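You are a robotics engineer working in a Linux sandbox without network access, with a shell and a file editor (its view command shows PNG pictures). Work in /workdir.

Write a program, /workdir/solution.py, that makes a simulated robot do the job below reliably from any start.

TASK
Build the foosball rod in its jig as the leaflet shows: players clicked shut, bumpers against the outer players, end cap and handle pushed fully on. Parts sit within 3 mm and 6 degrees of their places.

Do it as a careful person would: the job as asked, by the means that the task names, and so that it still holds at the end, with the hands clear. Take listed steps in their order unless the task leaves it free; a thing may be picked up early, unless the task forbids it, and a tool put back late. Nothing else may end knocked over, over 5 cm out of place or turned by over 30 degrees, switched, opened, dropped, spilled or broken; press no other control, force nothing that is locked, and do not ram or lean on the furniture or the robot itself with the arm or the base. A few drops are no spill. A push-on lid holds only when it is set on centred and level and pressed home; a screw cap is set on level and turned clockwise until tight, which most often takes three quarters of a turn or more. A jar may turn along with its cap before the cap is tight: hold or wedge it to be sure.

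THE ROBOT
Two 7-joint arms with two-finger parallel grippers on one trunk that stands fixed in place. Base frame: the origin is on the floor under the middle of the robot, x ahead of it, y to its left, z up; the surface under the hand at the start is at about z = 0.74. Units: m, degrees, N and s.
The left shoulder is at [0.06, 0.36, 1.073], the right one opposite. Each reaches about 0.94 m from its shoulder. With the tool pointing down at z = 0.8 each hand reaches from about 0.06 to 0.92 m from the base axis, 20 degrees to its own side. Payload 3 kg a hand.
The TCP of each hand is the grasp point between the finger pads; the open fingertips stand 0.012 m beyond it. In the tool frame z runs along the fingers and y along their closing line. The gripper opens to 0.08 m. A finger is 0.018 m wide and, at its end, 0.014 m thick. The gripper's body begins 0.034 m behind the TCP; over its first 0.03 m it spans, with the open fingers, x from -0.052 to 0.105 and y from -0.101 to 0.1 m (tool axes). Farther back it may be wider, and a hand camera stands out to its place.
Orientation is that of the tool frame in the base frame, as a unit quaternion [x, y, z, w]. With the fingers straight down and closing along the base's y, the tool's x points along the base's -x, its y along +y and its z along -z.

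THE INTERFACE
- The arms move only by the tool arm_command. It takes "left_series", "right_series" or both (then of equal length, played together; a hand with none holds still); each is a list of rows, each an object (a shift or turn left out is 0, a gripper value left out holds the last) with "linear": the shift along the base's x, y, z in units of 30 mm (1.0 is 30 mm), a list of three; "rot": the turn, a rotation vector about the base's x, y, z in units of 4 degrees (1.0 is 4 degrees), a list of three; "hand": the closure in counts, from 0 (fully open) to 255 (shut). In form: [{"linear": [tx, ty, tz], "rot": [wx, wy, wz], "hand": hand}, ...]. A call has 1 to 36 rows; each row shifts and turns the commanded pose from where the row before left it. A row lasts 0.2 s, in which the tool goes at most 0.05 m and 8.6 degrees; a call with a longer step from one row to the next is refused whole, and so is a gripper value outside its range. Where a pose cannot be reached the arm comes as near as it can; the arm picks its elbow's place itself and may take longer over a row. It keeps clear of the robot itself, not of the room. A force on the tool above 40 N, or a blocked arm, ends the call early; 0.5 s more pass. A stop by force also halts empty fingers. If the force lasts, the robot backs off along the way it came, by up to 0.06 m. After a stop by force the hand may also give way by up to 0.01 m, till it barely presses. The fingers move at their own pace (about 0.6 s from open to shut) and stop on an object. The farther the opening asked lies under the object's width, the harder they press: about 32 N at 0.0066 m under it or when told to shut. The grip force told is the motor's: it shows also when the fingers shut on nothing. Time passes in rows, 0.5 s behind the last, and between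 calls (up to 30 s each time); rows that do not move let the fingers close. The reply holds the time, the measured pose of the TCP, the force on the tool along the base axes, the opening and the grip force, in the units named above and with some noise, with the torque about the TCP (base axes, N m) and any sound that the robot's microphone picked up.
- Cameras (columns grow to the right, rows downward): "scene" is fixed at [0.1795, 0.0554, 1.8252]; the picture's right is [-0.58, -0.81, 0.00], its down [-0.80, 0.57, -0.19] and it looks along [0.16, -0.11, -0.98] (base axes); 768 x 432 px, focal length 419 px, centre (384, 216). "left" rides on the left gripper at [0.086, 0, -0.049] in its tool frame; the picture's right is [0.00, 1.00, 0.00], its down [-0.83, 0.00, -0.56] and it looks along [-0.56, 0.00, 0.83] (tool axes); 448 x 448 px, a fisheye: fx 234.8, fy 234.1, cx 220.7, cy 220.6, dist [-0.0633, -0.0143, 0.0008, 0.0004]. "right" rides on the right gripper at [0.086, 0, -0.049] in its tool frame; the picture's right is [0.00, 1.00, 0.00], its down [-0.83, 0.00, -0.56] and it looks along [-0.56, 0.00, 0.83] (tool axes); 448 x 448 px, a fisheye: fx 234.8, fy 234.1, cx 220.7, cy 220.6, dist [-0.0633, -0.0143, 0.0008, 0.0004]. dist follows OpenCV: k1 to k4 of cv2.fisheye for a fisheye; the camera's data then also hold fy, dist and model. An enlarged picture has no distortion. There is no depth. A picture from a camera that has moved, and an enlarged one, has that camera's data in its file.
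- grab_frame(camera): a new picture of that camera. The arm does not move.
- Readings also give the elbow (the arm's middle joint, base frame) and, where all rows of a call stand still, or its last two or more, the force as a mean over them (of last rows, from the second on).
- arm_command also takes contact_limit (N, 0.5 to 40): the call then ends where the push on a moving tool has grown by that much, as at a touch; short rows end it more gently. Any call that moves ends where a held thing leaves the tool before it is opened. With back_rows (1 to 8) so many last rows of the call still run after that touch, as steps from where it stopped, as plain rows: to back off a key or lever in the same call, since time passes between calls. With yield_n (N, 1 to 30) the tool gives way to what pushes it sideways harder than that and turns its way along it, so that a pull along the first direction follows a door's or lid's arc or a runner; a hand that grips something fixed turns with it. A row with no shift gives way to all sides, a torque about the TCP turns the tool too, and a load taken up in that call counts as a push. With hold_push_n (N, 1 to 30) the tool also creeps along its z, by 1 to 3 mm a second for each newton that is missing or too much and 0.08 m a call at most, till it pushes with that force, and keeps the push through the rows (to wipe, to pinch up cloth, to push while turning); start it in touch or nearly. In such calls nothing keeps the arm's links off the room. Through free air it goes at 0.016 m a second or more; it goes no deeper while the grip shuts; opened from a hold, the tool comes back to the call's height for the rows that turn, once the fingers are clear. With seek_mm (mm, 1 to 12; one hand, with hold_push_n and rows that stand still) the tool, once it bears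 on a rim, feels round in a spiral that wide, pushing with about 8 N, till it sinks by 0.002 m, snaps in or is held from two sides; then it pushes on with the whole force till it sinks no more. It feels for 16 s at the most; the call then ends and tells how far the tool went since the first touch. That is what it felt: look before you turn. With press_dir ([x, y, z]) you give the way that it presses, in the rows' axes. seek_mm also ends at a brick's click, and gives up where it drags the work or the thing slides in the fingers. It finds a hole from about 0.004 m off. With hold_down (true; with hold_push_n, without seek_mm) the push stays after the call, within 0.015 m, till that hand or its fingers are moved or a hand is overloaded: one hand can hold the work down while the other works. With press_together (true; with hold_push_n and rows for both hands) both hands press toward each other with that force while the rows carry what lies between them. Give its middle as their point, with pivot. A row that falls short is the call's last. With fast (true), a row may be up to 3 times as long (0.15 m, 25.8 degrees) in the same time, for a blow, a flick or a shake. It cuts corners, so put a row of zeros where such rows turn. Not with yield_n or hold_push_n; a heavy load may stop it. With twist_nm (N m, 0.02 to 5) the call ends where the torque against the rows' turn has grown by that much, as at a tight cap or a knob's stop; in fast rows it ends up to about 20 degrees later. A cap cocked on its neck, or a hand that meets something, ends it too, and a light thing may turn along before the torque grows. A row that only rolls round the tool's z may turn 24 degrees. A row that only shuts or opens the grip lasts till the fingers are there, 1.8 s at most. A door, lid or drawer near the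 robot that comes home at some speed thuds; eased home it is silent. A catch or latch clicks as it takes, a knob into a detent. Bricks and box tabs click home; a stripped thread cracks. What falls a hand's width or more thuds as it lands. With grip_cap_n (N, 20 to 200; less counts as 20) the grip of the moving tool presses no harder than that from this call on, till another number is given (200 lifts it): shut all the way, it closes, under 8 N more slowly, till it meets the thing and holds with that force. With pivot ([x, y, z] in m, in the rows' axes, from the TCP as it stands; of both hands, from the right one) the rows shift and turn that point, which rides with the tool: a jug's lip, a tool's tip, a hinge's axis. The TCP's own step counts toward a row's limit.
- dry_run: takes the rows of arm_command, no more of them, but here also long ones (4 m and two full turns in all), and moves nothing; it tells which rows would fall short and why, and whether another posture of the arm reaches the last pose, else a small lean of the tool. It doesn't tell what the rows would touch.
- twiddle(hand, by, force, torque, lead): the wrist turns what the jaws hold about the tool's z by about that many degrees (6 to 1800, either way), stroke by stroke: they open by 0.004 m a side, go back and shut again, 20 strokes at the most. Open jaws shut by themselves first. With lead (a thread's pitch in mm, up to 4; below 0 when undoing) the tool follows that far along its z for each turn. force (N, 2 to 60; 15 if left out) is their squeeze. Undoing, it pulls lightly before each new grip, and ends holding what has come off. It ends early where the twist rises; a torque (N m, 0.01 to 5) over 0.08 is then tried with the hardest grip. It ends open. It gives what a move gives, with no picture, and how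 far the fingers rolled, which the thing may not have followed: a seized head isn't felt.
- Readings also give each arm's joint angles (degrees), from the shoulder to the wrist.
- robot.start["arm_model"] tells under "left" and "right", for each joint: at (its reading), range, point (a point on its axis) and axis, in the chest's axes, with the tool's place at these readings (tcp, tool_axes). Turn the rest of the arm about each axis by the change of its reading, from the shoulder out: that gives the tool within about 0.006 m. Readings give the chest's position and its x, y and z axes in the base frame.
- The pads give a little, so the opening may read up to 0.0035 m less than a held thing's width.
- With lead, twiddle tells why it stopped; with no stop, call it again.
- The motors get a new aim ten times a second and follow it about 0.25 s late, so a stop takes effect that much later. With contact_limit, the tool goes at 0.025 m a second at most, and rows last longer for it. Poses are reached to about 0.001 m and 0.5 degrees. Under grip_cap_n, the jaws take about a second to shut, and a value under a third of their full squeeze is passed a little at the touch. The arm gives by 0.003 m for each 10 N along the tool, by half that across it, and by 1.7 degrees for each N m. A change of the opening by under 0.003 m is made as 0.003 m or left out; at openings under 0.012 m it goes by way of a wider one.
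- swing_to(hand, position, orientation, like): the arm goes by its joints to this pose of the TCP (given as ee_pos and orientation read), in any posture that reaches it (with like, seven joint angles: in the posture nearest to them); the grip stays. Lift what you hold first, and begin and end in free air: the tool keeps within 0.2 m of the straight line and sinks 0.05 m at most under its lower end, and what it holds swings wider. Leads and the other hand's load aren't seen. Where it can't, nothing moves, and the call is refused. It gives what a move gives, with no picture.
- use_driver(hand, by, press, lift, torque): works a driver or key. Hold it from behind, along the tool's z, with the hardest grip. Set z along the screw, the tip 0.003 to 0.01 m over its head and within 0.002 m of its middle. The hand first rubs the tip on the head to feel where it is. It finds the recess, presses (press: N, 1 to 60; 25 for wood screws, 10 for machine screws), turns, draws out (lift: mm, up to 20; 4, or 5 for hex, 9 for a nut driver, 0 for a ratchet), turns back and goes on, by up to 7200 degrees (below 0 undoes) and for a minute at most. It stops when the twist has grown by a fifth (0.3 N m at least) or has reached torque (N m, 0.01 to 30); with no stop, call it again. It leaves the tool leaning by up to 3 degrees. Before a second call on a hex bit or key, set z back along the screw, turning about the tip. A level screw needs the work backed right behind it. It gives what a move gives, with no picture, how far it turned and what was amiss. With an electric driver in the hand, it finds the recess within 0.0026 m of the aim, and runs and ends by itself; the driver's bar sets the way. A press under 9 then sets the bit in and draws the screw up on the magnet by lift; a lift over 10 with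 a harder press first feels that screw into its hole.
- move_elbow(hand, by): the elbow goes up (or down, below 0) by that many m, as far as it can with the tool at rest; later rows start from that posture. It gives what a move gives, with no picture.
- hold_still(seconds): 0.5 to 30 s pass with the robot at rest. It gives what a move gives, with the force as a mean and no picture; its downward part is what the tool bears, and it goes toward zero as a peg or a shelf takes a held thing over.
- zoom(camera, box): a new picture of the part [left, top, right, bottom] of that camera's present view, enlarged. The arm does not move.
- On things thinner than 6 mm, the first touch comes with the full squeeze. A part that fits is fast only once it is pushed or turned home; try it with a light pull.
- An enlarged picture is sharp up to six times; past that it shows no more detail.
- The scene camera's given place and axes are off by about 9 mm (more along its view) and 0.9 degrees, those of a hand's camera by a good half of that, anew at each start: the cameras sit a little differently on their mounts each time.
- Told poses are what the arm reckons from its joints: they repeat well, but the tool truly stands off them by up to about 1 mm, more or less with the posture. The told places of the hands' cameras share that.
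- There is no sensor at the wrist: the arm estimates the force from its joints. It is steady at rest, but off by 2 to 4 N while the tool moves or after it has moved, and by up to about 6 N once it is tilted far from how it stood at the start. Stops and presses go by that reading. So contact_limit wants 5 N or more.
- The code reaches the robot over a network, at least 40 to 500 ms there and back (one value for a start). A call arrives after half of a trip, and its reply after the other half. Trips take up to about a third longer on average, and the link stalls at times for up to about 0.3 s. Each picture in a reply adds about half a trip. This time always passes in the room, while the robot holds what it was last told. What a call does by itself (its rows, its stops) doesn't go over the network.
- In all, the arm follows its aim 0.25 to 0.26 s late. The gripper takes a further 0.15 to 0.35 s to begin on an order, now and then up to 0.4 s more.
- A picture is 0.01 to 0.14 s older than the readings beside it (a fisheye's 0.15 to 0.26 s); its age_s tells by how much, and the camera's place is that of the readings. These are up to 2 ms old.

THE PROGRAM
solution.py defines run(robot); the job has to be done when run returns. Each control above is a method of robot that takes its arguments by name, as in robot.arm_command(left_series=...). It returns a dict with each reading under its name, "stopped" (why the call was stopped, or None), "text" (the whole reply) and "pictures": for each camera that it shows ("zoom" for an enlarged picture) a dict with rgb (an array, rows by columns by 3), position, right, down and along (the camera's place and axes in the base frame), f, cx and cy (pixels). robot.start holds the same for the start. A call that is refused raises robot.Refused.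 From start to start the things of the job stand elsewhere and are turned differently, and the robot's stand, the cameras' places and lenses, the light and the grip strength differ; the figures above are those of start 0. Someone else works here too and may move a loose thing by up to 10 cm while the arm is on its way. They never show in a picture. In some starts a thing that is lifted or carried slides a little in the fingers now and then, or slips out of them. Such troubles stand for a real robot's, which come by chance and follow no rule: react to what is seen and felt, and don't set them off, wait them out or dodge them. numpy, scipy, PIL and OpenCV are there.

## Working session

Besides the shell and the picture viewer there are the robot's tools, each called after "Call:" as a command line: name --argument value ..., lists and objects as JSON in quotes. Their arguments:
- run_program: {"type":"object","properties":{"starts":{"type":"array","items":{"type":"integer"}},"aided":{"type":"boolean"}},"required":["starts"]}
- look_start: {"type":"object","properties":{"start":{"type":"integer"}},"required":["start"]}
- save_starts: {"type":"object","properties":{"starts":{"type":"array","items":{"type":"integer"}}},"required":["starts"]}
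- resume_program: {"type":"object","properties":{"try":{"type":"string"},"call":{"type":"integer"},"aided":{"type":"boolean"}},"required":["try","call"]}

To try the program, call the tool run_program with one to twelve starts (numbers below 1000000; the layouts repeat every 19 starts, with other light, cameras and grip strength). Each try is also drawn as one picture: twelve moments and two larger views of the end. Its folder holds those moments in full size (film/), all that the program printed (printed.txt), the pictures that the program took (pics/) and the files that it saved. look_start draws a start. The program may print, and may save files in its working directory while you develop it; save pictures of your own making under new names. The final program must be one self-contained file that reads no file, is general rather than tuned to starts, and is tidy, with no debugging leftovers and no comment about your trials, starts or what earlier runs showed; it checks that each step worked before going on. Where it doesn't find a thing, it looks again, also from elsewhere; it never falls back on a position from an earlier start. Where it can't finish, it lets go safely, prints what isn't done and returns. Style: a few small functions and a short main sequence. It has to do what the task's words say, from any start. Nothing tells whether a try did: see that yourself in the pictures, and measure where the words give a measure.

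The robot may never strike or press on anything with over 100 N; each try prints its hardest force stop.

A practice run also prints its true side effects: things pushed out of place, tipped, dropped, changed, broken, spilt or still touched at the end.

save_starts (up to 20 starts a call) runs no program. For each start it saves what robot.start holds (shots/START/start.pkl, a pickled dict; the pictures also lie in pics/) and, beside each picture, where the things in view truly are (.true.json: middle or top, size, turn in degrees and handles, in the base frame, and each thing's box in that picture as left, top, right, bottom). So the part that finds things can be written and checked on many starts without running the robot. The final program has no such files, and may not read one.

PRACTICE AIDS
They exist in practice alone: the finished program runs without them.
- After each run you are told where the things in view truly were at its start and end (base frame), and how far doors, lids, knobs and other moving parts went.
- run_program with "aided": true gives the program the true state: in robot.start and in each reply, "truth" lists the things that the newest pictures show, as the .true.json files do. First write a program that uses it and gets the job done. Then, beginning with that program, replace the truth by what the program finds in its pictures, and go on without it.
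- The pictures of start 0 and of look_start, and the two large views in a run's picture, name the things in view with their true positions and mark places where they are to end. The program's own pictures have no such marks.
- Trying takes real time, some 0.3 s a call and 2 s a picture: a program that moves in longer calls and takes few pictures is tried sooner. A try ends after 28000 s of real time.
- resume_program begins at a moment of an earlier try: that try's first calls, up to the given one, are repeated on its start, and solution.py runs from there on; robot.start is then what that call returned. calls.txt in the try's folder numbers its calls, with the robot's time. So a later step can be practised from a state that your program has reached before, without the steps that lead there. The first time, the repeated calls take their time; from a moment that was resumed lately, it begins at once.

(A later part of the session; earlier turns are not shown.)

```bash
cd /workdir && ls && wc -l dev/*.py && cat dev/arm.py
```

```text
build.sh
dev
pics
runs
shots
solution.py
start0
tab.py
   148 dev/arm.py
    44 dev/base0.py
   204 dev/bench.py
     8 dev/cal0.py
    17 dev/col.py
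    13 dev/data.py
    25 dev/dbg.py
    44 dev/exp1.py
    19 dev/exp10.py
    24 dev/exp11.py
    21 dev/exp12.py
    46 dev/exp13.py
    19 dev/exp2.py
    35 dev/exp3.py
    23 dev/exp4.py
    88 dev/exp5.py
    36 dev/exp6.py
    41 dev/exp7.py
    22 dev/exp8.py
    24 dev/exp9.py
    23 dev/expbase.py
    14 dev/hand.py
    81 dev/hook.py
    51 dev/jigfit.py
   460 dev/job.py
    32 dev/lay.py
    15 dev/meas.py
    17 dev/meas2.py
    18 dev/mont.py
    26 dev/off.py
    52 dev/plan.py
    12 dev/shot.py
    32 dev/t1.py
    31 dev/t2.py
    18 dev/t3.py
    24 dev/t4.py
   335 dev/vis.py
  2142 total


class Mishap(Exception):
    """Something did not go as planned; the step can be tried again."""


class Unfinished(Exception):
    """A step could not be done."""


def numbers(frame):
    """Place and yaw, pitch and roll of a frame."""
    return np.concatenate([frame[:3, 3], Rotation.from_matrix(frame[:3, :3]).as_euler("ZYX", degrees=True)])


def lifted(frame, by):
    return pose(z=by) @ frame


def at_height(frame, height):
    return lifted(frame, height - frame[2, 3])


def gap(one, other):
    """Distance (mm) and angle (degrees) between two frames."""
    between = inv(one) @ other
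    return np.linalg.norm(between[:3, 3]) / MM, np.degrees(Rotation.from_matrix(between[:3, :3]).magnitude())


def gaze(point, distance, yaw=0.0, pitch=0.0):
    """The hand's frame that puts a point on the camera's axis."""
    return pose(*point, yaw, pitch) @ pose(0.086 - 0.56 * distance, 0, 0.83 * distance - 0.049)


FINGER = Shape("finger", ("pad", slab([(-9, 7.25), (9, 7.25)], -12, 12) + [0, 7.25, 0]),
               ("arm", np.array([(x, y, z) for x in (-9, 9) for y, z in ((6, 12), (15, 12), (27, 26), (27, 40), (12, 40))])))


class Link:
    """Calls the robot, and keeps its newest readings and the count of the clicks heard."""

    def __init__(self, robot):
        self.robot, self.reading, self.clicks = robot, dict(robot.start), 0

    def call(self, control, **arguments):
        try:
            reply = getattr(self.robot, control)(**arguments)
        except self.robot.Refused as refusal:
            raise Mishap(f"the robot refused {control}: {refusal}") from refusal
        self.reading.update(reply)
        self.clicks += any("heard" in line and "snap" in line for line in reply["text"].splitlines())
        return reply

    def play(self, paths, touch=None):
        """Lead one or both hands through lists of frames. Tells whether a touch of that force (N) ended the move."""
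        for first in range(0, max(map(len, paths.values())), 36):
            series = {arm.side + "_series": arm.rows(path[first:first + 36]) for arm, path in paths.items()}
            stopped = self.call("arm_command", **series, **({"contact_limit": touch} if touch else {}))["stopped"]
            misses = [arm.arrive(path[first:first + 36][-1], stopped) for arm, path in paths.items()]
            if any(arm.load and not arm.holds() for arm in paths):
                raise Mishap("the part has left the fingers")
            if stopped and touch and "force" in stopped:
                return True
            if stopped or max(misses) > 8:
                raise Mishap(stopped or "the arm fell short")
        return False

    def grip(self, arms, width):
        self.call("arm_command", **{arm.side + "_series": [{"hand": 255 * (1 - width / 0.08)}] for arm in arms})


class Arm:
    """An arm. Its frame lies at the TCP, with z up the hand and the camera behind it on the -x side."""

    def __init__(self, link, side):
        self.link, self.side, self.sign = link, side, 1 if side == "left" else -1
        self.shoulder = np.add(link.reading["chest position"], [0.06, 0.36 * self.sign, 0])
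        self.aim = self.frame
        self.mount = np.eye(4)  # correction of the camera's place on the hand
        self.jig = None  # the jig's frame as this arm reckons it
        self.load = self.held = None  # the thing in the fingers, and its frame in the hand's

    def read(self, name):
        return np.array(self.link.reading[f"{self.side}_{name}"])

    @property
    def frame(self):
        turn = Rotation.from_quat(self.read("orientation")).as_rotvec()
        return nudge([*self.read("ee_pos"), *turn]) @ pose(pitch=180)

    def holds(self):
        return self.read("gripper_width") > 7 * MM and self.read("grip_force") > 5

    def twist(self, frame):
        """How far the wrist is turned from the middle of its range."""
        x, y, _ = frame[:3, 3] - self.shoulder
        return (np.degrees(np.arctan2(frame[1, 0], frame[0, 0]) - np.arctan2(y, x)) + 45 * self.sign + 180) % 360 - 180

    def stretch(self, frame):
        return np.linalg.norm(apply(frame, [0, 0, 0.207]) - self.shoulder)

    def reaches(self, frame):
        own_side = self.sign * (frame - self.jig)[1, 3] > -0.21
        return own_side and 0.27 < self.stretch(frame) < 0.785 and abs(self.twist(frame)) < 158

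    def steps(self, start, end, step):
        """Frames along the way between two frames, turning the way that the wrist can."""
        first, last = numbers(start), numbers(end)
        turn = self.twist(end) - self.twist(start)
        last[3] = first[3] + turn + (last[3] - first[3] - turn + 180) % 360 - 180
        count = int(max(np.linalg.norm((last - first)[:3]) / step, np.linalg.norm((last - first)[3:]) / 8)) + 1
        return [pose(*(first + (last - first) * k / count)) for k in range(1, count + 1)]

    def rows(self, frames):
        return [{"linear": ((b[:3, 3] - a[:3, 3]) / 0.03).tolist(),
                 "rot": (Rotation.from_matrix(b[:3, :3] @ a[:3, :3].T).as_rotvec(degrees=True) / 4).tolist()}
                for a, b in zip([self.aim, *frames], frames)]

    def arrive(self, target, stopped):
        """Reckon where the arm now aims, and tell its miss. It lands with a little scatter, so small misses count in part."""
        miss = inv(target) @ self.frame
        share = 0.4 if gap(target, self.frame)[0] < 1.2 and not stopped else 1
        self.aim = target @ nudge(share * np.append(miss[:3, 3], Rotation.from_matrix(miss[:3, :3]).as_rotvec()))
        return max(gap(target, self.frame))

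    def move(self, *targets, step=0.04, touch=None):
        path = [f for start, end in zip([self.aim, *targets], targets) for f in self.steps(start, end, step)]
        return self.link.play({self: path}, touch)

    def feel(self, target, force):
        """Move slowly until the hand touches something with that force. Tells whether it did."""
        return self.move(target, step=2 * MM, touch=force)

    def settle(self, target):
        """Go to a frame and correct what the arm falls short of it."""
        for _ in range(4):
            self.move(target, step=0.01)
            if max(gap(self.frame, target)) < 0.6:
                break

    def grip(self, width):
        self.link.grip([self], width)

    def look(self):
        view = View(self.link.call("grab_frame", camera=self.side)["pictures"][self.side], self.mount)
        for turn in (0, 180):
            view.hide(FINGER, self.frame @ pose(yaw=turn) @ pose(y=self.read("gripper_width") / 2), 3)
        return view
```

```bash
cd /workdir && cat dev/job.py
```

```text
TRAVEL = TABLE + 85 * MM
AXIS = pose(z=FLOOR + HALF)
NESTS = [pose(0, k * PITCH, FLOOR) for k in (-1, 0, 1)]
SEATS = {BUMPER: 156 * MM, CAP: 336 * MM, HANDLE: 337 * MM}  # middles, from the middle of the rod
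PUSHES = {BUMPER: 8, CAP: 18, HANDLE: 24}  # N
CALIBRATION = ((0.13, 0.2, -150, 15), (0.1, 0.24, -85, 0), (0.0, 0.22, -50, 10),  # y, distance, yaw, pitch
               (-0.02, 0.19, 0, -5), (0.07, 0.27, 0, 20), (0.14, 0.19, 35, 5))
SURVEY = (0.2, 0.25, 0.38, 0, -3), (0.02, 0.16, 0.34, 0, 17), (0.03, 0.45, 0.34, 0, 17)  # x, y, distance, yaw, pitch
SEARCH = [(x, y, 0.27, yaw, 5) for yaw in (0, -60) for y in (0.4, 0.25, 0.52, 0.05) for x in (-0.08, 0.13)]


def seat(shape, sign, short=0.0):
    """Where a round part sits on the left (1) or right (-1) half of the rod, in the jig's frame."""
    return AXIS @ pose(0, sign * (SEATS[shape] + short), 0, -90 * sign)


class Crew:
    """The two arms at the bench: how they get around, look, and handle loose parts."""

    def __init__(self, robot):
        self.link, self.bench = Link(robot), None
        self.arms = self.left, self.right = Arm(self.link, "left"), Arm(self.link, "right")
        self.jig = pose(0.42, 0, TABLE)
        self.last_handled = None

    def other(self, arm):
        return self.right if arm is self.left else self.left

    def travel(self, arm, target):
        """Go over everything to a place above the target, keeping in front of the leaflet."""
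        start, end = (at_height(frame, max(frame[2, 3], TRAVEL)) for frame in (arm.aim, target))
        bends = [pose(min(0, self.jig[0, 3] + 0.05 - frame[0, 3])) @ frame for frame in (start, end)]
        arm.move(start, *bends, end)

    def park(self, arm):
        spot = pose(0.42, np.clip(self.jig[1, 3] + 0.52 * arm.sign, -0.62, 0.62), 0.98)
        if gap(arm.frame, spot)[0] > 10:
            self.travel(arm, spot)

    def view(self, arm, frame):
        self.park(self.other(arm))
        self.travel(arm, frame)
        return arm.look()

    def find_jig(self, arm):
        for y in (-0.05, 0.15, 0.05):
            view = self.view(arm, gaze((0.52, y * arm.sign, TABLE), 0.38, 0, 5))
            frame = search(JIG, [view], pose(0.42, 0, TABLE), 18 * MM, range(-21, 22, 3), 5 * MM)[0][1]
            frame, share, _ = refine(JIG, frame, [view], (20, 20, 0, 0, 0, 3), reaches=(10, 6, 4, 2, 1.5))
            if share > 0.3:
                return frame
        raise Mishap("the jig was not seen")

    def calibrate(self, arm):
        """Find the jig and the camera's true place on the hand together, from views all round."""
        arm.mount = np.eye(4)
        self.jig = arm.jig = self.left.jig if arm is self.right else self.find_jig(arm)
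        frames = [gaze(apply(self.jig, [-0.01, y * arm.sign, 0.025]), distance, yaw * arm.sign, pitch)
                  for y, distance, yaw, pitch in CALIBRATION]
        views = [self.view(arm, frame) for frame in frames if arm.stretch(frame) < 0.785]
        for reaches in ((12, 9, 6, 4, 3), (3, 2, 1.2, 0.8)):
            arm.jig, share, mount = refine(JIG, arm.jig, views, (20, 20, 0, 0, 0, 3), (5, 5, 5, 0.6, 0.6, 0.6), reaches)
            arm.mount = arm.mount @ mount
            for view in views:
                view.frame = view.frame @ mount
        if share < 0.55:
            raise Mishap("the views of the jig disagree")
        self.jig = arm.jig

    def lookout(self, arm, x, y, *aim):
        return gaze(apply(self.jig, [x, y * arm.sign, 0]), aim[0], aim[1] * arm.sign, aim[2])

    def survey(self):
        for arm in self.arms:
            arm.grip(0.08)
        views = [self.view(arm, self.lookout(arm, *place)) for arm in self.arms[::-1] for place in SURVEY]
        self.bench = Bench(self.jig)
        self.bench.find_fixtures(views)
        self.bench.observe(views)

    def parts(self, shape, count=1):
        """The loose parts of a kind. While there are too few, looks around, first where the last part was handled."""
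        lookouts = [(arm, self.lookout(arm, *place)) for place in SEARCH for arm in self.arms]
        if self.last_handled is not None:
            lookouts.sort(key=lambda lookout: gap(lookout[1], self.last_handled)[0])
        relief, views = Relief(self.bench.others(), 10), []
        for arm, frame in lookouts:
            found = [thing for thing in self.bench.loose if thing.shape is shape]
            if len(found) >= count:
                return found
            if arm.reaches(frame) and relief.clears(lifted(frame, -0.02), underside(0, 80)):
                arm.grip(0.08)
                views.append(self.view(arm, frame))
                self.bench.observe(views[-3:])
        raise Mishap(f"no {shape.name} was seen")

    def take(self, thing, pick):
        """Pick a part up, making sure on the way down that it still lies as planned."""
        arm, grip, _ = pick
        self.park(self.other(arm))
        self.travel(arm, thing.frame @ grip.frame)
        arm.grip(grip.opening * MM)
        self.last_handled, shape = thing.frame, thing.shape
        self.bench.observe([arm.look()])
        room = Room(self.bench.others(thing), 2)
        slide = room.slide(thing, arm, grip)
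        if thing not in self.bench.loose or thing.shape is not shape or slide is None or not room.admits(arm, thing.frame, grip):
            raise Mishap(f"the {shape.name} does not lie as expected")
        thing.failures += 1
        arm.move(at_height(thing.frame @ grip.frame, TRAVEL), lifted(thing.frame @ grip.frame, 25 * MM))
        view = arm.look()
        self.bench.rod.explain([view])
        frame, share, _ = refine(shape, thing.frame, [view], (3, 3, 0, 0, 0, 4))
        if share < 0.3 or thing.shows(view, view.maps) < 0.25:
            raise Mishap(f"the {shape.name} is no longer under the hand")
        thing.frame = frame
        arm.settle(lifted(frame @ grip.frame, 18 * MM))
        if arm.move(frame @ grip.frame, step=4 * MM, touch=8):
            raise Mishap(f"the fingers met something beside the {shape.name}")
        arm.grip(0)
        if abs(arm.read("gripper_width") / MM - grip.width + 1) > 3.5:
            raise Mishap(f"the {shape.name} was not gripped")
        self.bench.loose.remove(thing)
        arm.load, arm.held, thing.failures = thing, inv(grip.frame), thing.failures - 1
        free = pose(*slide) @ lifted(arm.aim, 2.5 * MM)
        arm.move(lifted(arm.aim, 2.5 * MM), free, step=6 * MM)
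        arm.move(at_height(free, TRAVEL))

    def let_go(self, arm, into=None):
        """Open the fingers gently. The thing in them stays where it is, and joins a list of the map."""
        if arm.load:
            arm.load.frame = self.last_handled = arm.frame @ arm.held
            if into is not None:
                into.append(arm.load)
        arm.load, width = None, arm.read("gripper_width")
        arm.grip(min(0.08, width + 5 * MM))
        arm.grip(min(0.08, width + 12 * MM))
        arm.move(at_height(arm.aim, max(arm.aim[2, 3], TRAVEL)))

    def finished_build(self):
        """What will stand on the jig while the round parts are fetched."""
        return [Thing(ROD, self.jig @ AXIS), *(Thing(FRONT, self.jig @ nest @ pose(z=HALF)) for nest in NESTS),
                *(Thing(BUMPER, self.jig @ seat(BUMPER, sign)) for sign in (1, -1))]

    def in_lane(self, thing):
        """Whether a part stands up into the way of the rod, or of what is slid onto it."""
        x, _, z = apply(inv(self.jig), thing.points).T
        return ((abs(x) < 45 * MM) & (z > 29.5 * MM)).any()

    def free_spot(self, thing, arm, grip, builders):
        """A frame near a part where one arm can lay it down and one of the builders can take it for building."""
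        room = Room(self.bench.others(thing) + self.finished_build(), 6)
        margin = footprint(thing.shape, 22, 1)
        places = apply(self.jig, np.insert(grid((-0.14, -0.56), (0.2, 0.57), 0.02), 2, -thing.shape.low[2], axis=1))
        for place in sorted(places, key=lambda place: np.linalg.norm(place - thing.frame[:3, 3]))[25 * thing.failures:]:
            for builder, yaw in product(builders, (-90, -45, 0, 90) if thing.shape in (BACK, FRONT) else (-90,)):
                spot = pose(*place, yaw * builder.sign)
                if (room.all.clears(spot, margin) and apply(inv(self.jig) @ spot, margin)[:, 0].min() > -0.195
                        and room.admits(arm, spot, grip) and room.admits(builder, spot, grips(thing.shape, True)[0])
                        and not self.in_lane(Thing(thing.shape, spot))):
                    return spot
        return None

    def lay_down(self, arm, spot):
        thing, target = arm.load, spot @ inv(arm.held)
        self.travel(arm, target)
        arm.move(lifted(target, 10 * MM))
        arm.feel(lifted(target, -1 * MM), 6)
        self.let_go(arm, self.bench.loose)
        self.bench.observe([arm.look()])

    def relay(self, thing, builders):
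        """Move a part to where one of the builders can get at it."""
        arms = sorted(self.arms, key=lambda arm: arm.stretch(thing.frame))
        for margin in (6, 4, 2):
            for pick in Room(self.bench.others(thing), margin).picks(thing, arms, False):
                spot = self.free_spot(thing, pick.arm, pick.grip, builders)
                if spot is not None:
                    self.take(thing, pick)
                    return self.lay_down(pick.arm, spot)
        self.bench.loose.remove(thing)
        raise Mishap(f"there is no way to take the {thing.shape.name}")

    def fetch(self, shape, goal, builders):
        """Pick up a part of a kind so that it can be built in at the goal. Returns the arm that holds it."""
        builders = [arm for arm in builders if arm.reaches(goal @ grips(shape, True)[0].frame)] or builders
        for relayed in (False, True):
            things = sorted(self.parts(shape), key=lambda thing: (thing.failures, gap(thing.frame, goal)[0]))
            for thing in things:
                arms = sorted(builders, key=lambda arm: arm.stretch(thing.frame) + arm.stretch(goal))
                for pick in Room(self.bench.others(thing), 4).picks(thing, arms, True):
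                    if pick.arm.reaches(goal @ pick.grip.frame):
                        self.take(thing, pick)
                        return pick.arm
            if not relayed:
                self.relay(things[0], builders)
        raise Mishap(f"no {shape.name} lies ready")

    def look_at_load(self, arm):
        """Take a picture, and measure in it how the part sits in the fingers."""
        view = arm.look()
        frame, share, _ = refine(arm.load.shape, arm.frame @ arm.held, [view], (3, 1, 2, 1, 3, 1))
        if share < 0.3:
            raise Mishap(f"the {arm.load.shape.name} is not seen in the fingers")
        arm.held = inv(arm.frame) @ frame
        view.hide(arm.load.shape, frame)
        return view

    def jig_in(self, arm, view):
        """The jig's frame as one picture shows it."""
        for thing in (*self.bench.built, self.bench.rod):
            view.hide(thing.shape, thing.frame)
        return refine(JIG, arm.jig, [view], (2, 2, 1, 0, 0, 0.3), reaches=(3, 2, 1.2, 0.8))[0]

    def recover(self):
        """Lay down what is held, and lift both hands clear."""
        for arm in self.arms:
            arm.aim = arm.frame
            if not (arm.load and arm.holds()):
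                self.let_go(arm)
        for arm in self.arms:
            if arm.load:
                thing, width = arm.load, round(float(arm.read("gripper_width")) / MM)
                thing.frame = arm.frame @ arm.held
                arm.move(at_height(arm.aim, max(arm.aim[2, 3], TRAVEL)))
                self.park(self.other(arm))
                spot = self.free_spot(thing, arm, Grip(inv(arm.held), width, width + 16), self.arms)
                self.lay_down(arm, spot)

    def attempt(self, what, step, *arguments):
        """Do a step, and do it again after a mishap."""
        for again in range(10):
            try:
                if again:
                    self.recover()
                return step(*arguments)
            except Mishap as mishap:
                print(f"{what}: {mishap}")
        raise Unfinished(what)


def set_player(crew, shape, place):
    """Fetch a player half and set it down at a place on the jig. Returns the arm and the part."""
    arm = crew.fetch(shape, crew.jig @ place, crew.arms)
    for _ in range(4):
        crew.travel(arm, arm.jig @ place @ inv(arm.held))
        arm.move(lifted(arm.jig @ place @ inv(arm.held), 17 * MM))
        target = crew.jig_in(arm, crew.look_at_load(arm)) @ place @ inv(arm.held)
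        arm.settle(lifted(target, 8 * MM))
        arm.feel(lifted(target, -3 * MM), 7)
        if (arm.frame - target)[2, 3] < 2.5 * MM:
            thing = arm.load
            crew.let_go(arm, crew.bench.loose)
            return arm, thing
    raise Mishap(f"the {shape.name} does not go into its place")


def sits(crew, arm, thing, place):
    """Whether a look from above shows a player half at its place on the jig."""
    arm.move(lifted(arm.jig @ place @ grips(thing.shape, True)[0].frame, 35 * MM))
    view = arm.look()
    frame, share, _ = refine(thing.shape, arm.jig @ place, [view], (2, 2, 2, 2, 2, 3))
    view.hide(thing.shape, frame)
    distance, angle = gap(frame, crew.jig_in(arm, view) @ place)
    return share > 0.3 and distance < 3 and angle < 4


def build_in(crew, thing, place):
    crew.bench.loose.remove(thing)
    crew.bench.built.append(Thing(thing.shape, crew.jig @ place))


def lay_back(crew, nest):
    arm, thing = set_player(crew, BACK, nest)
    if not sits(crew, arm, thing, nest):
        raise Mishap("the back does not sit in its nest")
    build_in(crew, thing, nest)


def click_front(crew, nest):
    place, clicks = nest @ pose(z=HALF), crew.link.clicks
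    arm, thing = set_player(crew, FRONT, place)
    arm.grip(0)
    for x in (-3, 8, -12):
        top = arm.jig @ place @ pose(x * MM, 0, HALF + 12 * MM)
        arm.move(lifted(top, 10 * MM))
        arm.feel(lifted(top, -12 * MM), 30)
        arm.move(lifted(top, 20 * MM))
        if crew.link.clicks > clicks:
            break
    arm.grip(0.046)
    if not sits(crew, arm, thing, place) or crew.link.clicks == clicks:
        raise Mishap("the front has not clicked shut")
    build_in(crew, thing, place)


def clear_lane(crew):
    """Move aside the parts that the rod would hit or shut in once it lies in the jig."""
    for shape, count in ((HANDLE, 1), (CAP, 1), (BUMPER, 2), (FRONT, 3)):
        for thing in crew.parts(shape, count):
            builders = crew.arms if shape is FRONT else [crew.left if (thing.frame - crew.jig)[1, 3] > 0 else crew.right]
            room = Room(crew.bench.others(thing, crew.bench.rod) + crew.finished_build(), 6)
            if crew.in_lane(thing) or all(pick.slide.any() for pick in room.picks(thing, builders, True)):
                crew.relay(thing, builders)


def rod_hold(crew, arm):
    """The hand's frame, in the rod's, for carrying the rod from where it lies to the jig."""
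    room = Room(crew.bench.others(crew.bench.rod), 6)
    for lean, along in product((0, 10, 18), (280, 260, 300, 320, 185, 168)):
        grip = Grip(pose(0, arm.sign * along * MM, 0, pitch=-lean) @ pose(z=3.5 * MM, yaw=-90 * arm.sign), 12, 34)
        if all(room.admits(arm, frame, grip) for frame in (crew.bench.rod.frame, arm.jig @ AXIS)):
            return grip.frame
    raise Mishap("there is no room for a hand at the rod")


def carry_rod(crew, *frames, step=0.012, touch=None):
    """Lead the rod through frames with both hands."""
    frames = [crew.bench.rod.frame, *frames]
    way = [frame for start, end in zip(frames, frames[1:]) for frame in crew.left.steps(start, end, step)]
    touched = crew.link.play({arm: [frame @ inv(arm.held) for frame in way] for arm in crew.arms}, touch)
    crew.bench.rod.frame = lifted(frames[-1], np.mean([(arm.frame @ arm.held - frames[-1])[2, 3] for arm in crew.arms]))
    return touched


def grip_rod(crew):
    rod = crew.bench.rod
    holds = {arm: rod_hold(crew, arm) for arm in crew.arms}
    for arm, hold in holds.items():
        crew.travel(arm, rod.frame @ hold)
        arm.grip(0.034)
        arm.move(lifted(rod.frame @ hold, 40 * MM))
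    views = [arm.look() for arm in crew.arms]
    rod.frame, share, _ = refine(ROD, rod.frame, views, (3, 8, 0, 0, 0, 0.5), reaches=(8, 5, 3, 2, 1.2, 0.8))
    if share < 0.3:
        raise Mishap("the rod does not lie as expected")
    for arm, hold in holds.items():
        arm.settle(lifted(rod.frame @ hold, 20 * MM))
        if arm.move(rod.frame @ hold, step=4 * MM, touch=8):
            raise Mishap("the fingers met something beside the rod")
    crew.link.grip(crew.arms, 0)
    if any(abs(arm.read("gripper_width") - 11 * MM) > 3 * MM for arm in crew.arms):
        raise Mishap("the rod was not gripped")
    for arm, hold in holds.items():
        arm.load, arm.held = rod, inv(hold)


def lay_rod(crew):
    grip_rod(crew)
    rod, bed = crew.bench.rod, crew.jig @ AXIS
    carry_rod(crew, *(at_height(frame, TABLE + 66 * MM) for frame in (rod.frame, bed)))
    for shift in (0, 1.5, -1.5, 3, -3):
        carry_rod(crew, lifted(bed, 14 * MM))
        misses = []
        for arm in crew.arms:
            view = arm.look()
            seen = refine(ROD, arm.frame @ arm.held, [view], (1, 4, 0, 0, 0, 0.2))[0]
            misses.append((inv(crew.jig_in(arm, view)) @ seen @ inv(arm.held))[:2, 3] - inv(arm.held)[:2, 3])
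        along = np.mean(misses, axis=0)[1] + shift * MM
        for arm, miss in zip(crew.arms, misses):
            arm.held = inv(arm.frame) @ rod.frame @ pose(miss[0], along)
        carry_rod(crew, lifted(bed, 9 * MM), step=3 * MM)
        carry_rod(crew, lifted(bed, -1 * MM), step=2 * MM, touch=8)
        if (rod.frame - bed)[2, 3] < 2 * MM:
            break
    else:
        raise Mishap("the rod does not sink into the backs")
    for arm in crew.arms:
        arm.load = None
    crew.link.grip(crew.arms, 0.028)
    crew.link.play({arm: arm.steps(arm.aim, at_height(arm.aim, TRAVEL), 0.02) for arm in crew.arms})
    rod.frame = bed


def hold_rod(crew, arm):
    """Hold the rod in the jig on the arm's own side."""
    hold = arm.jig @ AXIS @ pose(0, arm.sign * 215 * MM, 3.5 * MM, -90 * arm.sign)
    crew.travel(arm, hold)
    arm.grip(0.034)
    arm.move(lifted(hold, 25 * MM))
    rod = refine(ROD, arm.jig @ AXIS, [arm.look()], (2, 2, 0, 0, 0, 0.2))[0]
    hold = rod @ inv(arm.jig @ AXIS) @ hold
    arm.settle(lifted(hold, 18 * MM))
    if arm.move(hold, step=4 * MM, touch=8):
        raise Mishap("the fingers met something beside the rod")
    arm.grip(0)
    if not arm.holds():
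        raise Mishap("the rod was not gripped")


def thread(crew, arm, shape):
    """Bring the part in the arm's hand onto the rod's end. Returns the jig's frame that fits the rod as seen."""
    jig, at_tip = arm.jig, TIP + shape.high[0] - SEATS[shape]

    def hand(depth, x=0.0, z=0.0):
        return jig @ pose(x * MM, 0, z * MM) @ seat(shape, arm.sign, at_tip - depth * MM) @ inv(arm.held)

    crew.travel(arm, hand(-25))
    for x, z in ((0, 0), (0, 1.5), (0, -1.5), (1.5, 0), (-1.5, 0), (0, 3), (0, -3)):
        arm.settle(hand(-25))
        jig = refine(ROD, jig @ AXIS, [crew.look_at_load(arm)], (2, 2, 0, 0, 0, 0.2))[0] @ inv(AXIS)
        arm.settle(hand(-5, x, z))
        arm.feel(hand(10, x, z), 10)
        if (inv(hand(0)) @ arm.frame)[0, 3] > 5.5 * MM:
            return jig @ pose(x * MM, 0, z * MM)
    arm.move(hand(-25), step=0.01)
    raise Mishap(f"the {shape.name} does not go onto the rod")


def push_home(arm, jig):
    """Slide the part in the arm's hand along the rod until it stops at its seat."""
    shape = arm.load.shape
    home = jig @ seat(shape, arm.sign) @ inv(arm.held)
    for _ in range(4):
        arm.move(home @ pose(3 * MM + PUSHES[shape] * 0.2 * MM), step=4 * MM, touch=PUSHES[shape])
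        if (inv(home) @ arm.frame)[0, 3] > -4 * MM:
            break


def slide_on(crew, shape, arm):
    goal = crew.jig @ seat(shape, arm.sign)
    crew.fetch(shape, goal, [arm])
    hold_rod(crew, crew.other(arm))
    push_home(arm, thread(crew, arm, shape))
    crew.let_go(arm, crew.bench.built)
    crew.let_go(crew.other(arm))


def press_ends(crew):
    """Press cap and handle towards each other with the shut fingers of both hands."""
    ends = {crew.left: CAP, crew.right: HANDLE}
    touch = {arm: arm.jig @ seat(shape, arm.sign) @ pose(shape.low[0] - 9 * MM, 0, 3 * MM) for arm, shape in ends.items()}
    for arm, frame in touch.items():
        crew.travel(arm, frame @ pose(-14 * MM))
        arm.grip(0)
        arm.move(frame @ pose(-14 * MM, 0, 30 * MM))
        arm.move(frame @ pose(-14 * MM), step=4 * MM, touch=8)
    crew.link.play({arm: arm.steps(frame @ pose(-14 * MM), frame @ pose(9 * MM), 0.7 * MM) for arm, frame in touch.items()}, 30)
    crew.link.play({arm: [frame @ pose(-14 * MM), *arm.steps(frame @ pose(-14 * MM), at_height(frame @ pose(-14 * MM), TRAVEL), 0.02)]
                    for arm, frame in touch.items()})


def run(robot):
    crew = Crew(robot)
    left, right = crew.arms
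    steps = [("finding the jig", Crew.calibrate, left), ("finding the jig", Crew.calibrate, right), ("finding the parts", Crew.survey),
             *(("player back", lay_back, nest) for nest in NESTS),
             ("making room for the rod", clear_lane), ("rod", lay_rod),
             *(("player front", click_front, nest) for nest in NESTS[::-1]),
             ("left bumper", slide_on, BUMPER, left), ("right bumper", slide_on, BUMPER, right),
             ("end cap", slide_on, CAP, left), ("handle", slide_on, HANDLE, right), ("pressing the ends on", press_ends)]
    try:
        for what, step, *arguments in steps:
            crew.attempt(what, step, crew, *arguments)
    except Unfinished as unfinished:
        print(f"Not done: {unfinished} and what follows it.")
    for arm in crew.arms:
        crew.park(arm)
```

```bash
cd /workdir && cat dev/bench.py dev/hook.py
```

```text
TELLTALE = {BACK: "green", FRONT: "green", BUMPER: "black", CAP: "yellow", HANDLE: "red"}


class Thing:
    """A shape at a place."""

    def __init__(self, shape, frame):
        self.shape, self.frame, self.failures = shape, frame, 0

    @property
    def points(self):
        return apply(self.frame, self.shape.skin[0])

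    def range(self, view):
        return np.linalg.norm((view.frame - self.frame)[:3, 3])

    def visible(self, view):
        return view.values(view.clear, self.points).mean()

    def shows(self, view, maps, colour=None):
        """How well the thing shows one of its colours in a set of the view's maps."""
        colour = colour or TELLTALE[self.shape]
        points = self.points[self.shape.skin[1] == colour]
        clear = view.values(view.clear, points)
        return (view.values(maps[colour], points) * clear).sum() / (clear.sum() + 5)

    def explain(self, views):
        """Keep the thing from being taken for something else."""
        for view in views:
            colours = ["wood"] if "wood" in self.shape.colours else view.maps
            view.blank([view.unexplained[colour] for colour in colours], self.shape, self.frame, 3)
            if self.shape is ROD:
                view.hide(ROD, self.frame)


class Relief:
    """The heights of a set of things over the table, widened by a margin (mm)."""

    def __init__(self, things, margin):
        self.heights = np.full((650, 1200), TABLE, np.float32)
        for thing in things:
            points = thing.points
            np.maximum.at(self.heights, self.cells(points), points[:, 2])
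        self.heights = cv2.dilate(self.heights, np.ones((margin + 1,) * 2, np.uint8))

    @staticmethod
    def cells(points):
        return tuple(np.clip((points[:, :2] + [0, 1.2]) / (2 * MM), 0, [649, 1199]).astype(int).T)

    def clears(self, frame, points):
        """Whether points, given in a frame, lie above everything."""
        points = apply(frame, points)
        return (points[:, 2] >= self.heights[self.cells(points)]).all()


def sheet(low, high, z):
    """Points all over a level rectangle given in mm."""
    return np.insert(grid(low, np.add(high, 0.1), 3), 2, z, axis=1) * MM


@lru_cache(None)
def underside(width, opening):
    """Points on the lower faces of a hand that shuts from an opening to a width (mm)."""
    outer = opening / 2 + 14.5
    finger = np.vstack([sheet((-9, -outer), (9, -width / 2 - 4), -12), sheet((-9, -outer - 6), (9, -outer), 12),
                        sheet((-9, -outer - 12), (9, -outer - 6), 19)])
    return np.vstack([finger, finger * [1, -1, 1], sheet((-24, -102), (24, 102), 32), sheet((-105, -36), (54, 36), 38)])


def footprint(shape, margin, z):
    """Points on a level rectangle round a shape, z (mm) above its bottom."""
    return sheet(shape.low[:2] / MM - margin, shape.high[:2] / MM + margin, shape.low[2] / MM + z)


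class Bench:
    """The map of the table: the fixed things, the loose parts, and the parts that are built in."""

    def __init__(self, jig):
        self.jig, self.fixed, self.loose, self.built, self.rod = jig, [Thing(JIG, jig)], [], [], None

    def others(self, *things):
        return [thing for thing in (*self.fixed, *self.loose, *self.built, self.rod) if thing not in things]

    def find_fixtures(self, views):
        """Find the rod on its rest, the leaflet and the parts' rests."""
        self.fixed[0].explain(views)
        frame = search(ROD_REST, views, self.jig, 8 * MM, np.arange(-21, 22, 1.5))[0][1]
        frame, share, _ = refine(ROD_REST, frame, views, (5, 5, 0, 0, 0, 2))
        score, leaflet = find_leaflet([view for view in views if view.frame[0, 2] > 0.5], frame)
        if share < 0.35 or score < 0.5:
            raise Mishap("the rod's rest or the leaflet was not seen")
        self.rod = Thing(ROD, lifted(frame, 28 * MM))
        self.fixed[1:] = Thing(ROD_REST, frame), Thing(LEAFLET, leaflet)
        self.fixed[1].explain(views)
        for _, frame in search(RESTS[1], views, self.jig, 6 * MM, range(0, 180, 5))[:2]:
            fits = {shape: refine(shape, frame, views, (10, 5, 0, 0, 0, 4), reaches=(8, 5, 3, 2, 1.2)) for shape in RESTS}
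            shape = max(fits, key=lambda shape: fits[shape][1])
            self.fixed.append(Thing(shape, fits[shape][0]))

    def rested(self, shape, frame):
        """The frame raised to where the shape lies on what is under its middle."""
        tops = [TABLE + thing.shape.top(apply(inv(thing.frame), frame[None, :3, 3])[:, :2])[1][0, 2] for thing in self.fixed]
        return at_height(frame, max(TABLE, *tops) - shape.low[2])

    def fit(self, shape, frame, views):
        """The part that lies at about this frame, the share of its borders that is confirmed, and its best view."""
        thing = Thing(shape, self.rested(shape, frame))
        views = sorted(views, key=lambda view: -thing.visible(view) ** 2 / thing.range(view))[:2]
        guesses = [thing.frame]
        if shape is FRONT:
            thing.shape = FRONT if thing.shows(views[0], views[0].maps, "stripe") > 0.35 else BACK
        else:
            yaw = self.likely_yaw(shape, frame)
            turns = [(numbers(frame)[3] - yaw + 90) % 180 - 90] if shape is HANDLE else (0, -30, 30, -60, 60, 90)
            guesses = [pose(*thing.frame[:3, 3], yaw + turn) for turn in turns]
        fits = [refine(thing.shape, guess, views, (5, 5, 0, 0, 0, 8)) for guess in guesses]
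        thing.frame, share, _ = max(fits, key=lambda fit: fit[1] + 0.08 * (gap(fit[0], guesses[0])[1] < 15))
        return thing, share, views[0]

    def likely_yaw(self, shape, frame):
        """How a round part would lie: as it did before, else along the nearest rest with its opening towards the jig."""
        for old in self.loose[::-1]:
            if old.shape is shape and gap(old.frame, frame)[0] < 120:
                return numbers(old.frame)[3]
        rest = min(self.fixed[3:], key=lambda rest: gap(rest.frame, frame)[0]).frame
        return numbers(rest)[3] + 180 * (rest[1, 0] * (frame - self.jig)[1, 3] > 0)

    def observe(self, views):
        """Bring the map of the loose parts up to date."""
        for thing in self.others(*self.loose):
            thing.explain(views)
        gone = [thing for thing in self.loose for view in views
                if thing.range(view) < 0.3 and thing.visible(view) > 0.6 and thing.shows(view, view.maps) < 0.2]
        for shape, height, yaws, least in ((FRONT, 9, range(0, 360, 10), 0.33), (HANDLE, 19, range(0, 180, 10), 0.55),
                                           (CAP, 14, range(0, 180, 15), 0.5), (BUMPER, 16, range(0, 180, 15), 0.55)):
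            for _, frame in search(shape, views, self.jig, height * MM, yaws):
                guess = Thing(shape, self.rested(shape, frame))
                if all(guess.range(view) > 0.45 or guess.shows(view, view.unexplained) < 0.2 for view in views):
                    continue
                thing, share, view = self.fit(shape, frame, views)
                on_table = (thing.frame - self.jig)[0, 3] > -0.187
                if share > least and on_table and thing.visible(view) > 0.4 and thing.shows(view, view.unexplained) > 0.28:
                    thing.explain(views)
                    self.note(thing, thing.range(view) < 0.3, gone)
        self.loose = [thing for thing in self.loose if thing not in gone]

    def note(self, thing, close, gone):
        for old in self.loose:
            if TELLTALE[old.shape] == TELLTALE[thing.shape] and gap(old.frame, thing.frame)[0] < 20 and old not in gone:
                if close:
                    old.shape, old.frame = thing.shape, thing.frame
                return
        self.loose.append(thing)


Grip = namedtuple("Grip", "frame width opening")
Pick = namedtuple("Pick", "arm grip slide")
PLAYER_HOLDS = (-57, 0, 22), (32, 0, 18), (-40, 0, 17), (-22, 0, 25)  # place along the part, turn, width
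HOLDS = {BACK: ((2.5, 0, 30), *PLAYER_HOLDS), FRONT: ((18, 0, 30), (2.5, 0, 30), *PLAYER_HOLDS),
         BUMPER: ((-2, 0, 24), (0, 90, 22)), CAP: ((0, 0, 21), (0, 90, 24)), HANDLE: ((0, 0, 30), (-28, 0, 30), (28, 0, 30))}


def grips(shape, for_building):
    """The ways to hold a part. It is built in by its first hold, a round part with the camera behind it."""
    holds = HOLDS[shape][:1] if for_building else HOLDS[shape]
    flips = (0,) if for_building and shape not in (BACK, FRONT) else (0, 180)
    height = (15.3 if shape in (BACK, FRONT) else 4.5) * MM
    return [Grip(pose(along * MM, 0, height, turn + flip), width, width + room)
            for room in (16, 9) for along, turn, width in holds for flip in flips]


class Room:
    """The room that a set of obstacles leaves to hands and parts. A part may lie under the rod, but under nothing else."""

    def __init__(self, obstacles, margin):
        self.all = Relief(obstacles, margin)
        self.roof = Relief([thing for thing in obstacles if thing.shape is ROD], margin)
        self.walls = Relief([thing for thing in obstacles if thing.shape is not ROD], margin)

    def admits(self, arm, frame, grip):
        """Whether an arm can come down to a part at this frame, and shut or open there."""
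        return arm.reaches(frame @ grip.frame) and self.all.clears(frame @ grip.frame, underside(grip.width, grip.opening))

    def slide(self, thing, arm, grip):
        """The shortest level shift after which a part can be lifted, or None."""
        skin = thing.shape.skin[0][::3]
        if self.roof.clears(thing.frame, skin):
            return np.zeros(3)
        sole = np.insert(skin[:, :2], 2, thing.shape.low[2] + 3 * MM, axis=1)
        for length, yaw in product(range(15, 100, 10), range(0, 360, 30)):
            shift = apply(pose(yaw=yaw), [length * MM, 0, 0])
            way = [pose(*share * shift) @ thing.frame for share in np.linspace(1, 0.15, 10)]
            if self.roof.clears(way[0], skin) and all(
                    self.walls.clears(frame, sole) and self.admits(arm, frame, grip._replace(opening=grip.width)) for frame in way):
                return shift
        return None

    def picks(self, thing, arms, for_building):
        """The ways in which the arms can take a part, the best first."""
        for grip, arm in product(grips(thing.shape, for_building), arms):
            if self.admits(arm, thing.frame, grip) and (slide := self.slide(thing, arm, grip)) is not None:
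                yield Pick(arm, grip, slide)


# ---------------- development hooks ----------------
import pickle, time, traceback
np.set_printoptions(suppress=True, linewidth=200)
TRUE = {BACK: "player back", FRONT: "striped player front", BUMPER: "rubber bumper", CAP: "end cap", HANDLE: "rod handle", ROD: "steel rod"}
STATE = {}
def six(T): return np.round(numbers(T) * [1000, 1000, 1000, 1, 1, 1], 1)
def say(*a):
    link = STATE["crew"].link
    with open("log.txt", "a") as f: _print("[%d %.0fs]" % (STATE["calls"], link.reading["time"]), *a, file=f)
import builtins
_print = builtins.print
def print(*a):
    _print("[%d]" % STATE["calls"], str(a[0])[:600 if "Traceback" in str(a[0]) else 110]); say("PRINT", *a)
def vs_truth(shape, frame):
    c = apply(frame, [-0.012 if shape in (BACK, FRONT) else 0, 0, {BACK: 0.008, FRONT: 0.0055}.get(shape, 0)])
    T = [t for t in STATE["crew"].link.reading.get("truth") or [] if t["name"] == TRUE.get(shape)]
    if not T: return ""
    t = min(T, key=lambda t: np.linalg.norm(c - t["centre"]))
    return "err %s yaw %.1f tilt %s" % (np.round((c - t["centre"]) * 1000, 1), (numbers(frame)[3] - t["yaw"] + 45) % 90 - 45, t.get("tilt"))
_call = Link.call
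def call(self, control, **a):
    r = _call(self, control, **a); STATE["calls"] += 1
    extra = [l for l in r["text"].split("\n") if l.strip() and not l.startswith(("left", "right", "chest", "time", "truth", "stopped in"))]
    if control == "arm_command" and (extra or (r["stopped"] and "as much as was asked" not in r["stopped"])): say("  note", r["stopped"], extra)
    return r
Link.call = call
_refine = refine
def refine(shape, frame, views, slack, *a, **k):
    out = _refine(shape, frame, views, slack, *a, **k)
    who = sys._getframe(1).f_code.co_name
    if who not in ("fit", "<dictcomp>", "<listcomp>", "find_fixtures"): say("  fit", who, shape.name, "d", six(inv(frame) @ out[0]), "share %.2f" % out[1], vs_truth(shape, out[0]))
    return out
import sys
_play = Link.play
def play(self, paths, touch=None):
    out = _play(self, paths, touch)
    if touch: say("  feel", touch, out, *["%s left %s F %s" % (arm.side[0], six(inv(p[-1]) @ arm.frame)[:3], arm.read("contact_force")) for arm, p in paths.items()])
    return out
Link.play = play
def traced(owner, name, describe):
    f = getattr(owner, name)
    def g(*a, **k):
        say(name, describe(*a, **k)); return f(*a, **k)
    setattr(owner, name, g)
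traced(Crew, "take", lambda c, t, p: f"{t.shape.name} {six(inv(c.jig) @ t.frame)} {p.arm.side} grip {six(p.grip.frame)[[0, 3]]} open {p.grip.opening} slide {np.round(p.slide * 1000)}")
traced(Crew, "lay_down", lambda c, a, s: f"{a.load.shape.name} {six(inv(c.jig) @ s) if s is not None else None}")
traced(Crew, "recover", lambda c: "")
_observe = Bench.observe
def observe(self, views):
    before = list(self.loose); _observe(self, views)
    for t in before:
        if t not in self.loose: say("  gone", t.shape.name, six(inv(self.jig) @ t.frame))
    for t in self.loose:
        if t not in before: say("  new", t.shape.name, six(inv(self.jig) @ t.frame), vs_truth(t.shape, t.frame))
Bench.observe = observe
_attempt = Crew.attempt
def attempt(self, what, step, *a):
    say("STEP", what)
    return _attempt(self, what, step, *a)
Crew.attempt = attempt
_init = Crew.__init__
def init(self, robot):
    _init(self, robot); STATE.update(crew=self, calls=0)
Crew.__init__ = init
LOOKS = []
_look = Arm.look
def look(self):
    v = _look(self); c = STATE["crew"]; b = c.bench
    pack = lambda L: [(t.shape.name, t.frame) for t in L if t]
    LOOKS.append(dict(call=STATE["calls"], side=self.side, mount=self.mount, hand=self.frame, width=float(self.read("gripper_width")), jig=self.jig,
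                      who=sys._getframe(1).f_code.co_name, load=self.load and (self.load.shape.name, self.held), truth=self.link.reading.get("truth"),
                      bench=b and dict(jig=b.jig, fixed=pack(b.fixed), loose=pack(b.loose), built=pack(b.built), rod=pack([b.rod]))))
    return v
Arm.look = look
_run = run
def run(robot):
    try: _run(robot)
    except Exception: print(traceback.format_exc())
    say("END"); pickle.dump(LOOKS, open("looks.pkl", "wb"))
```

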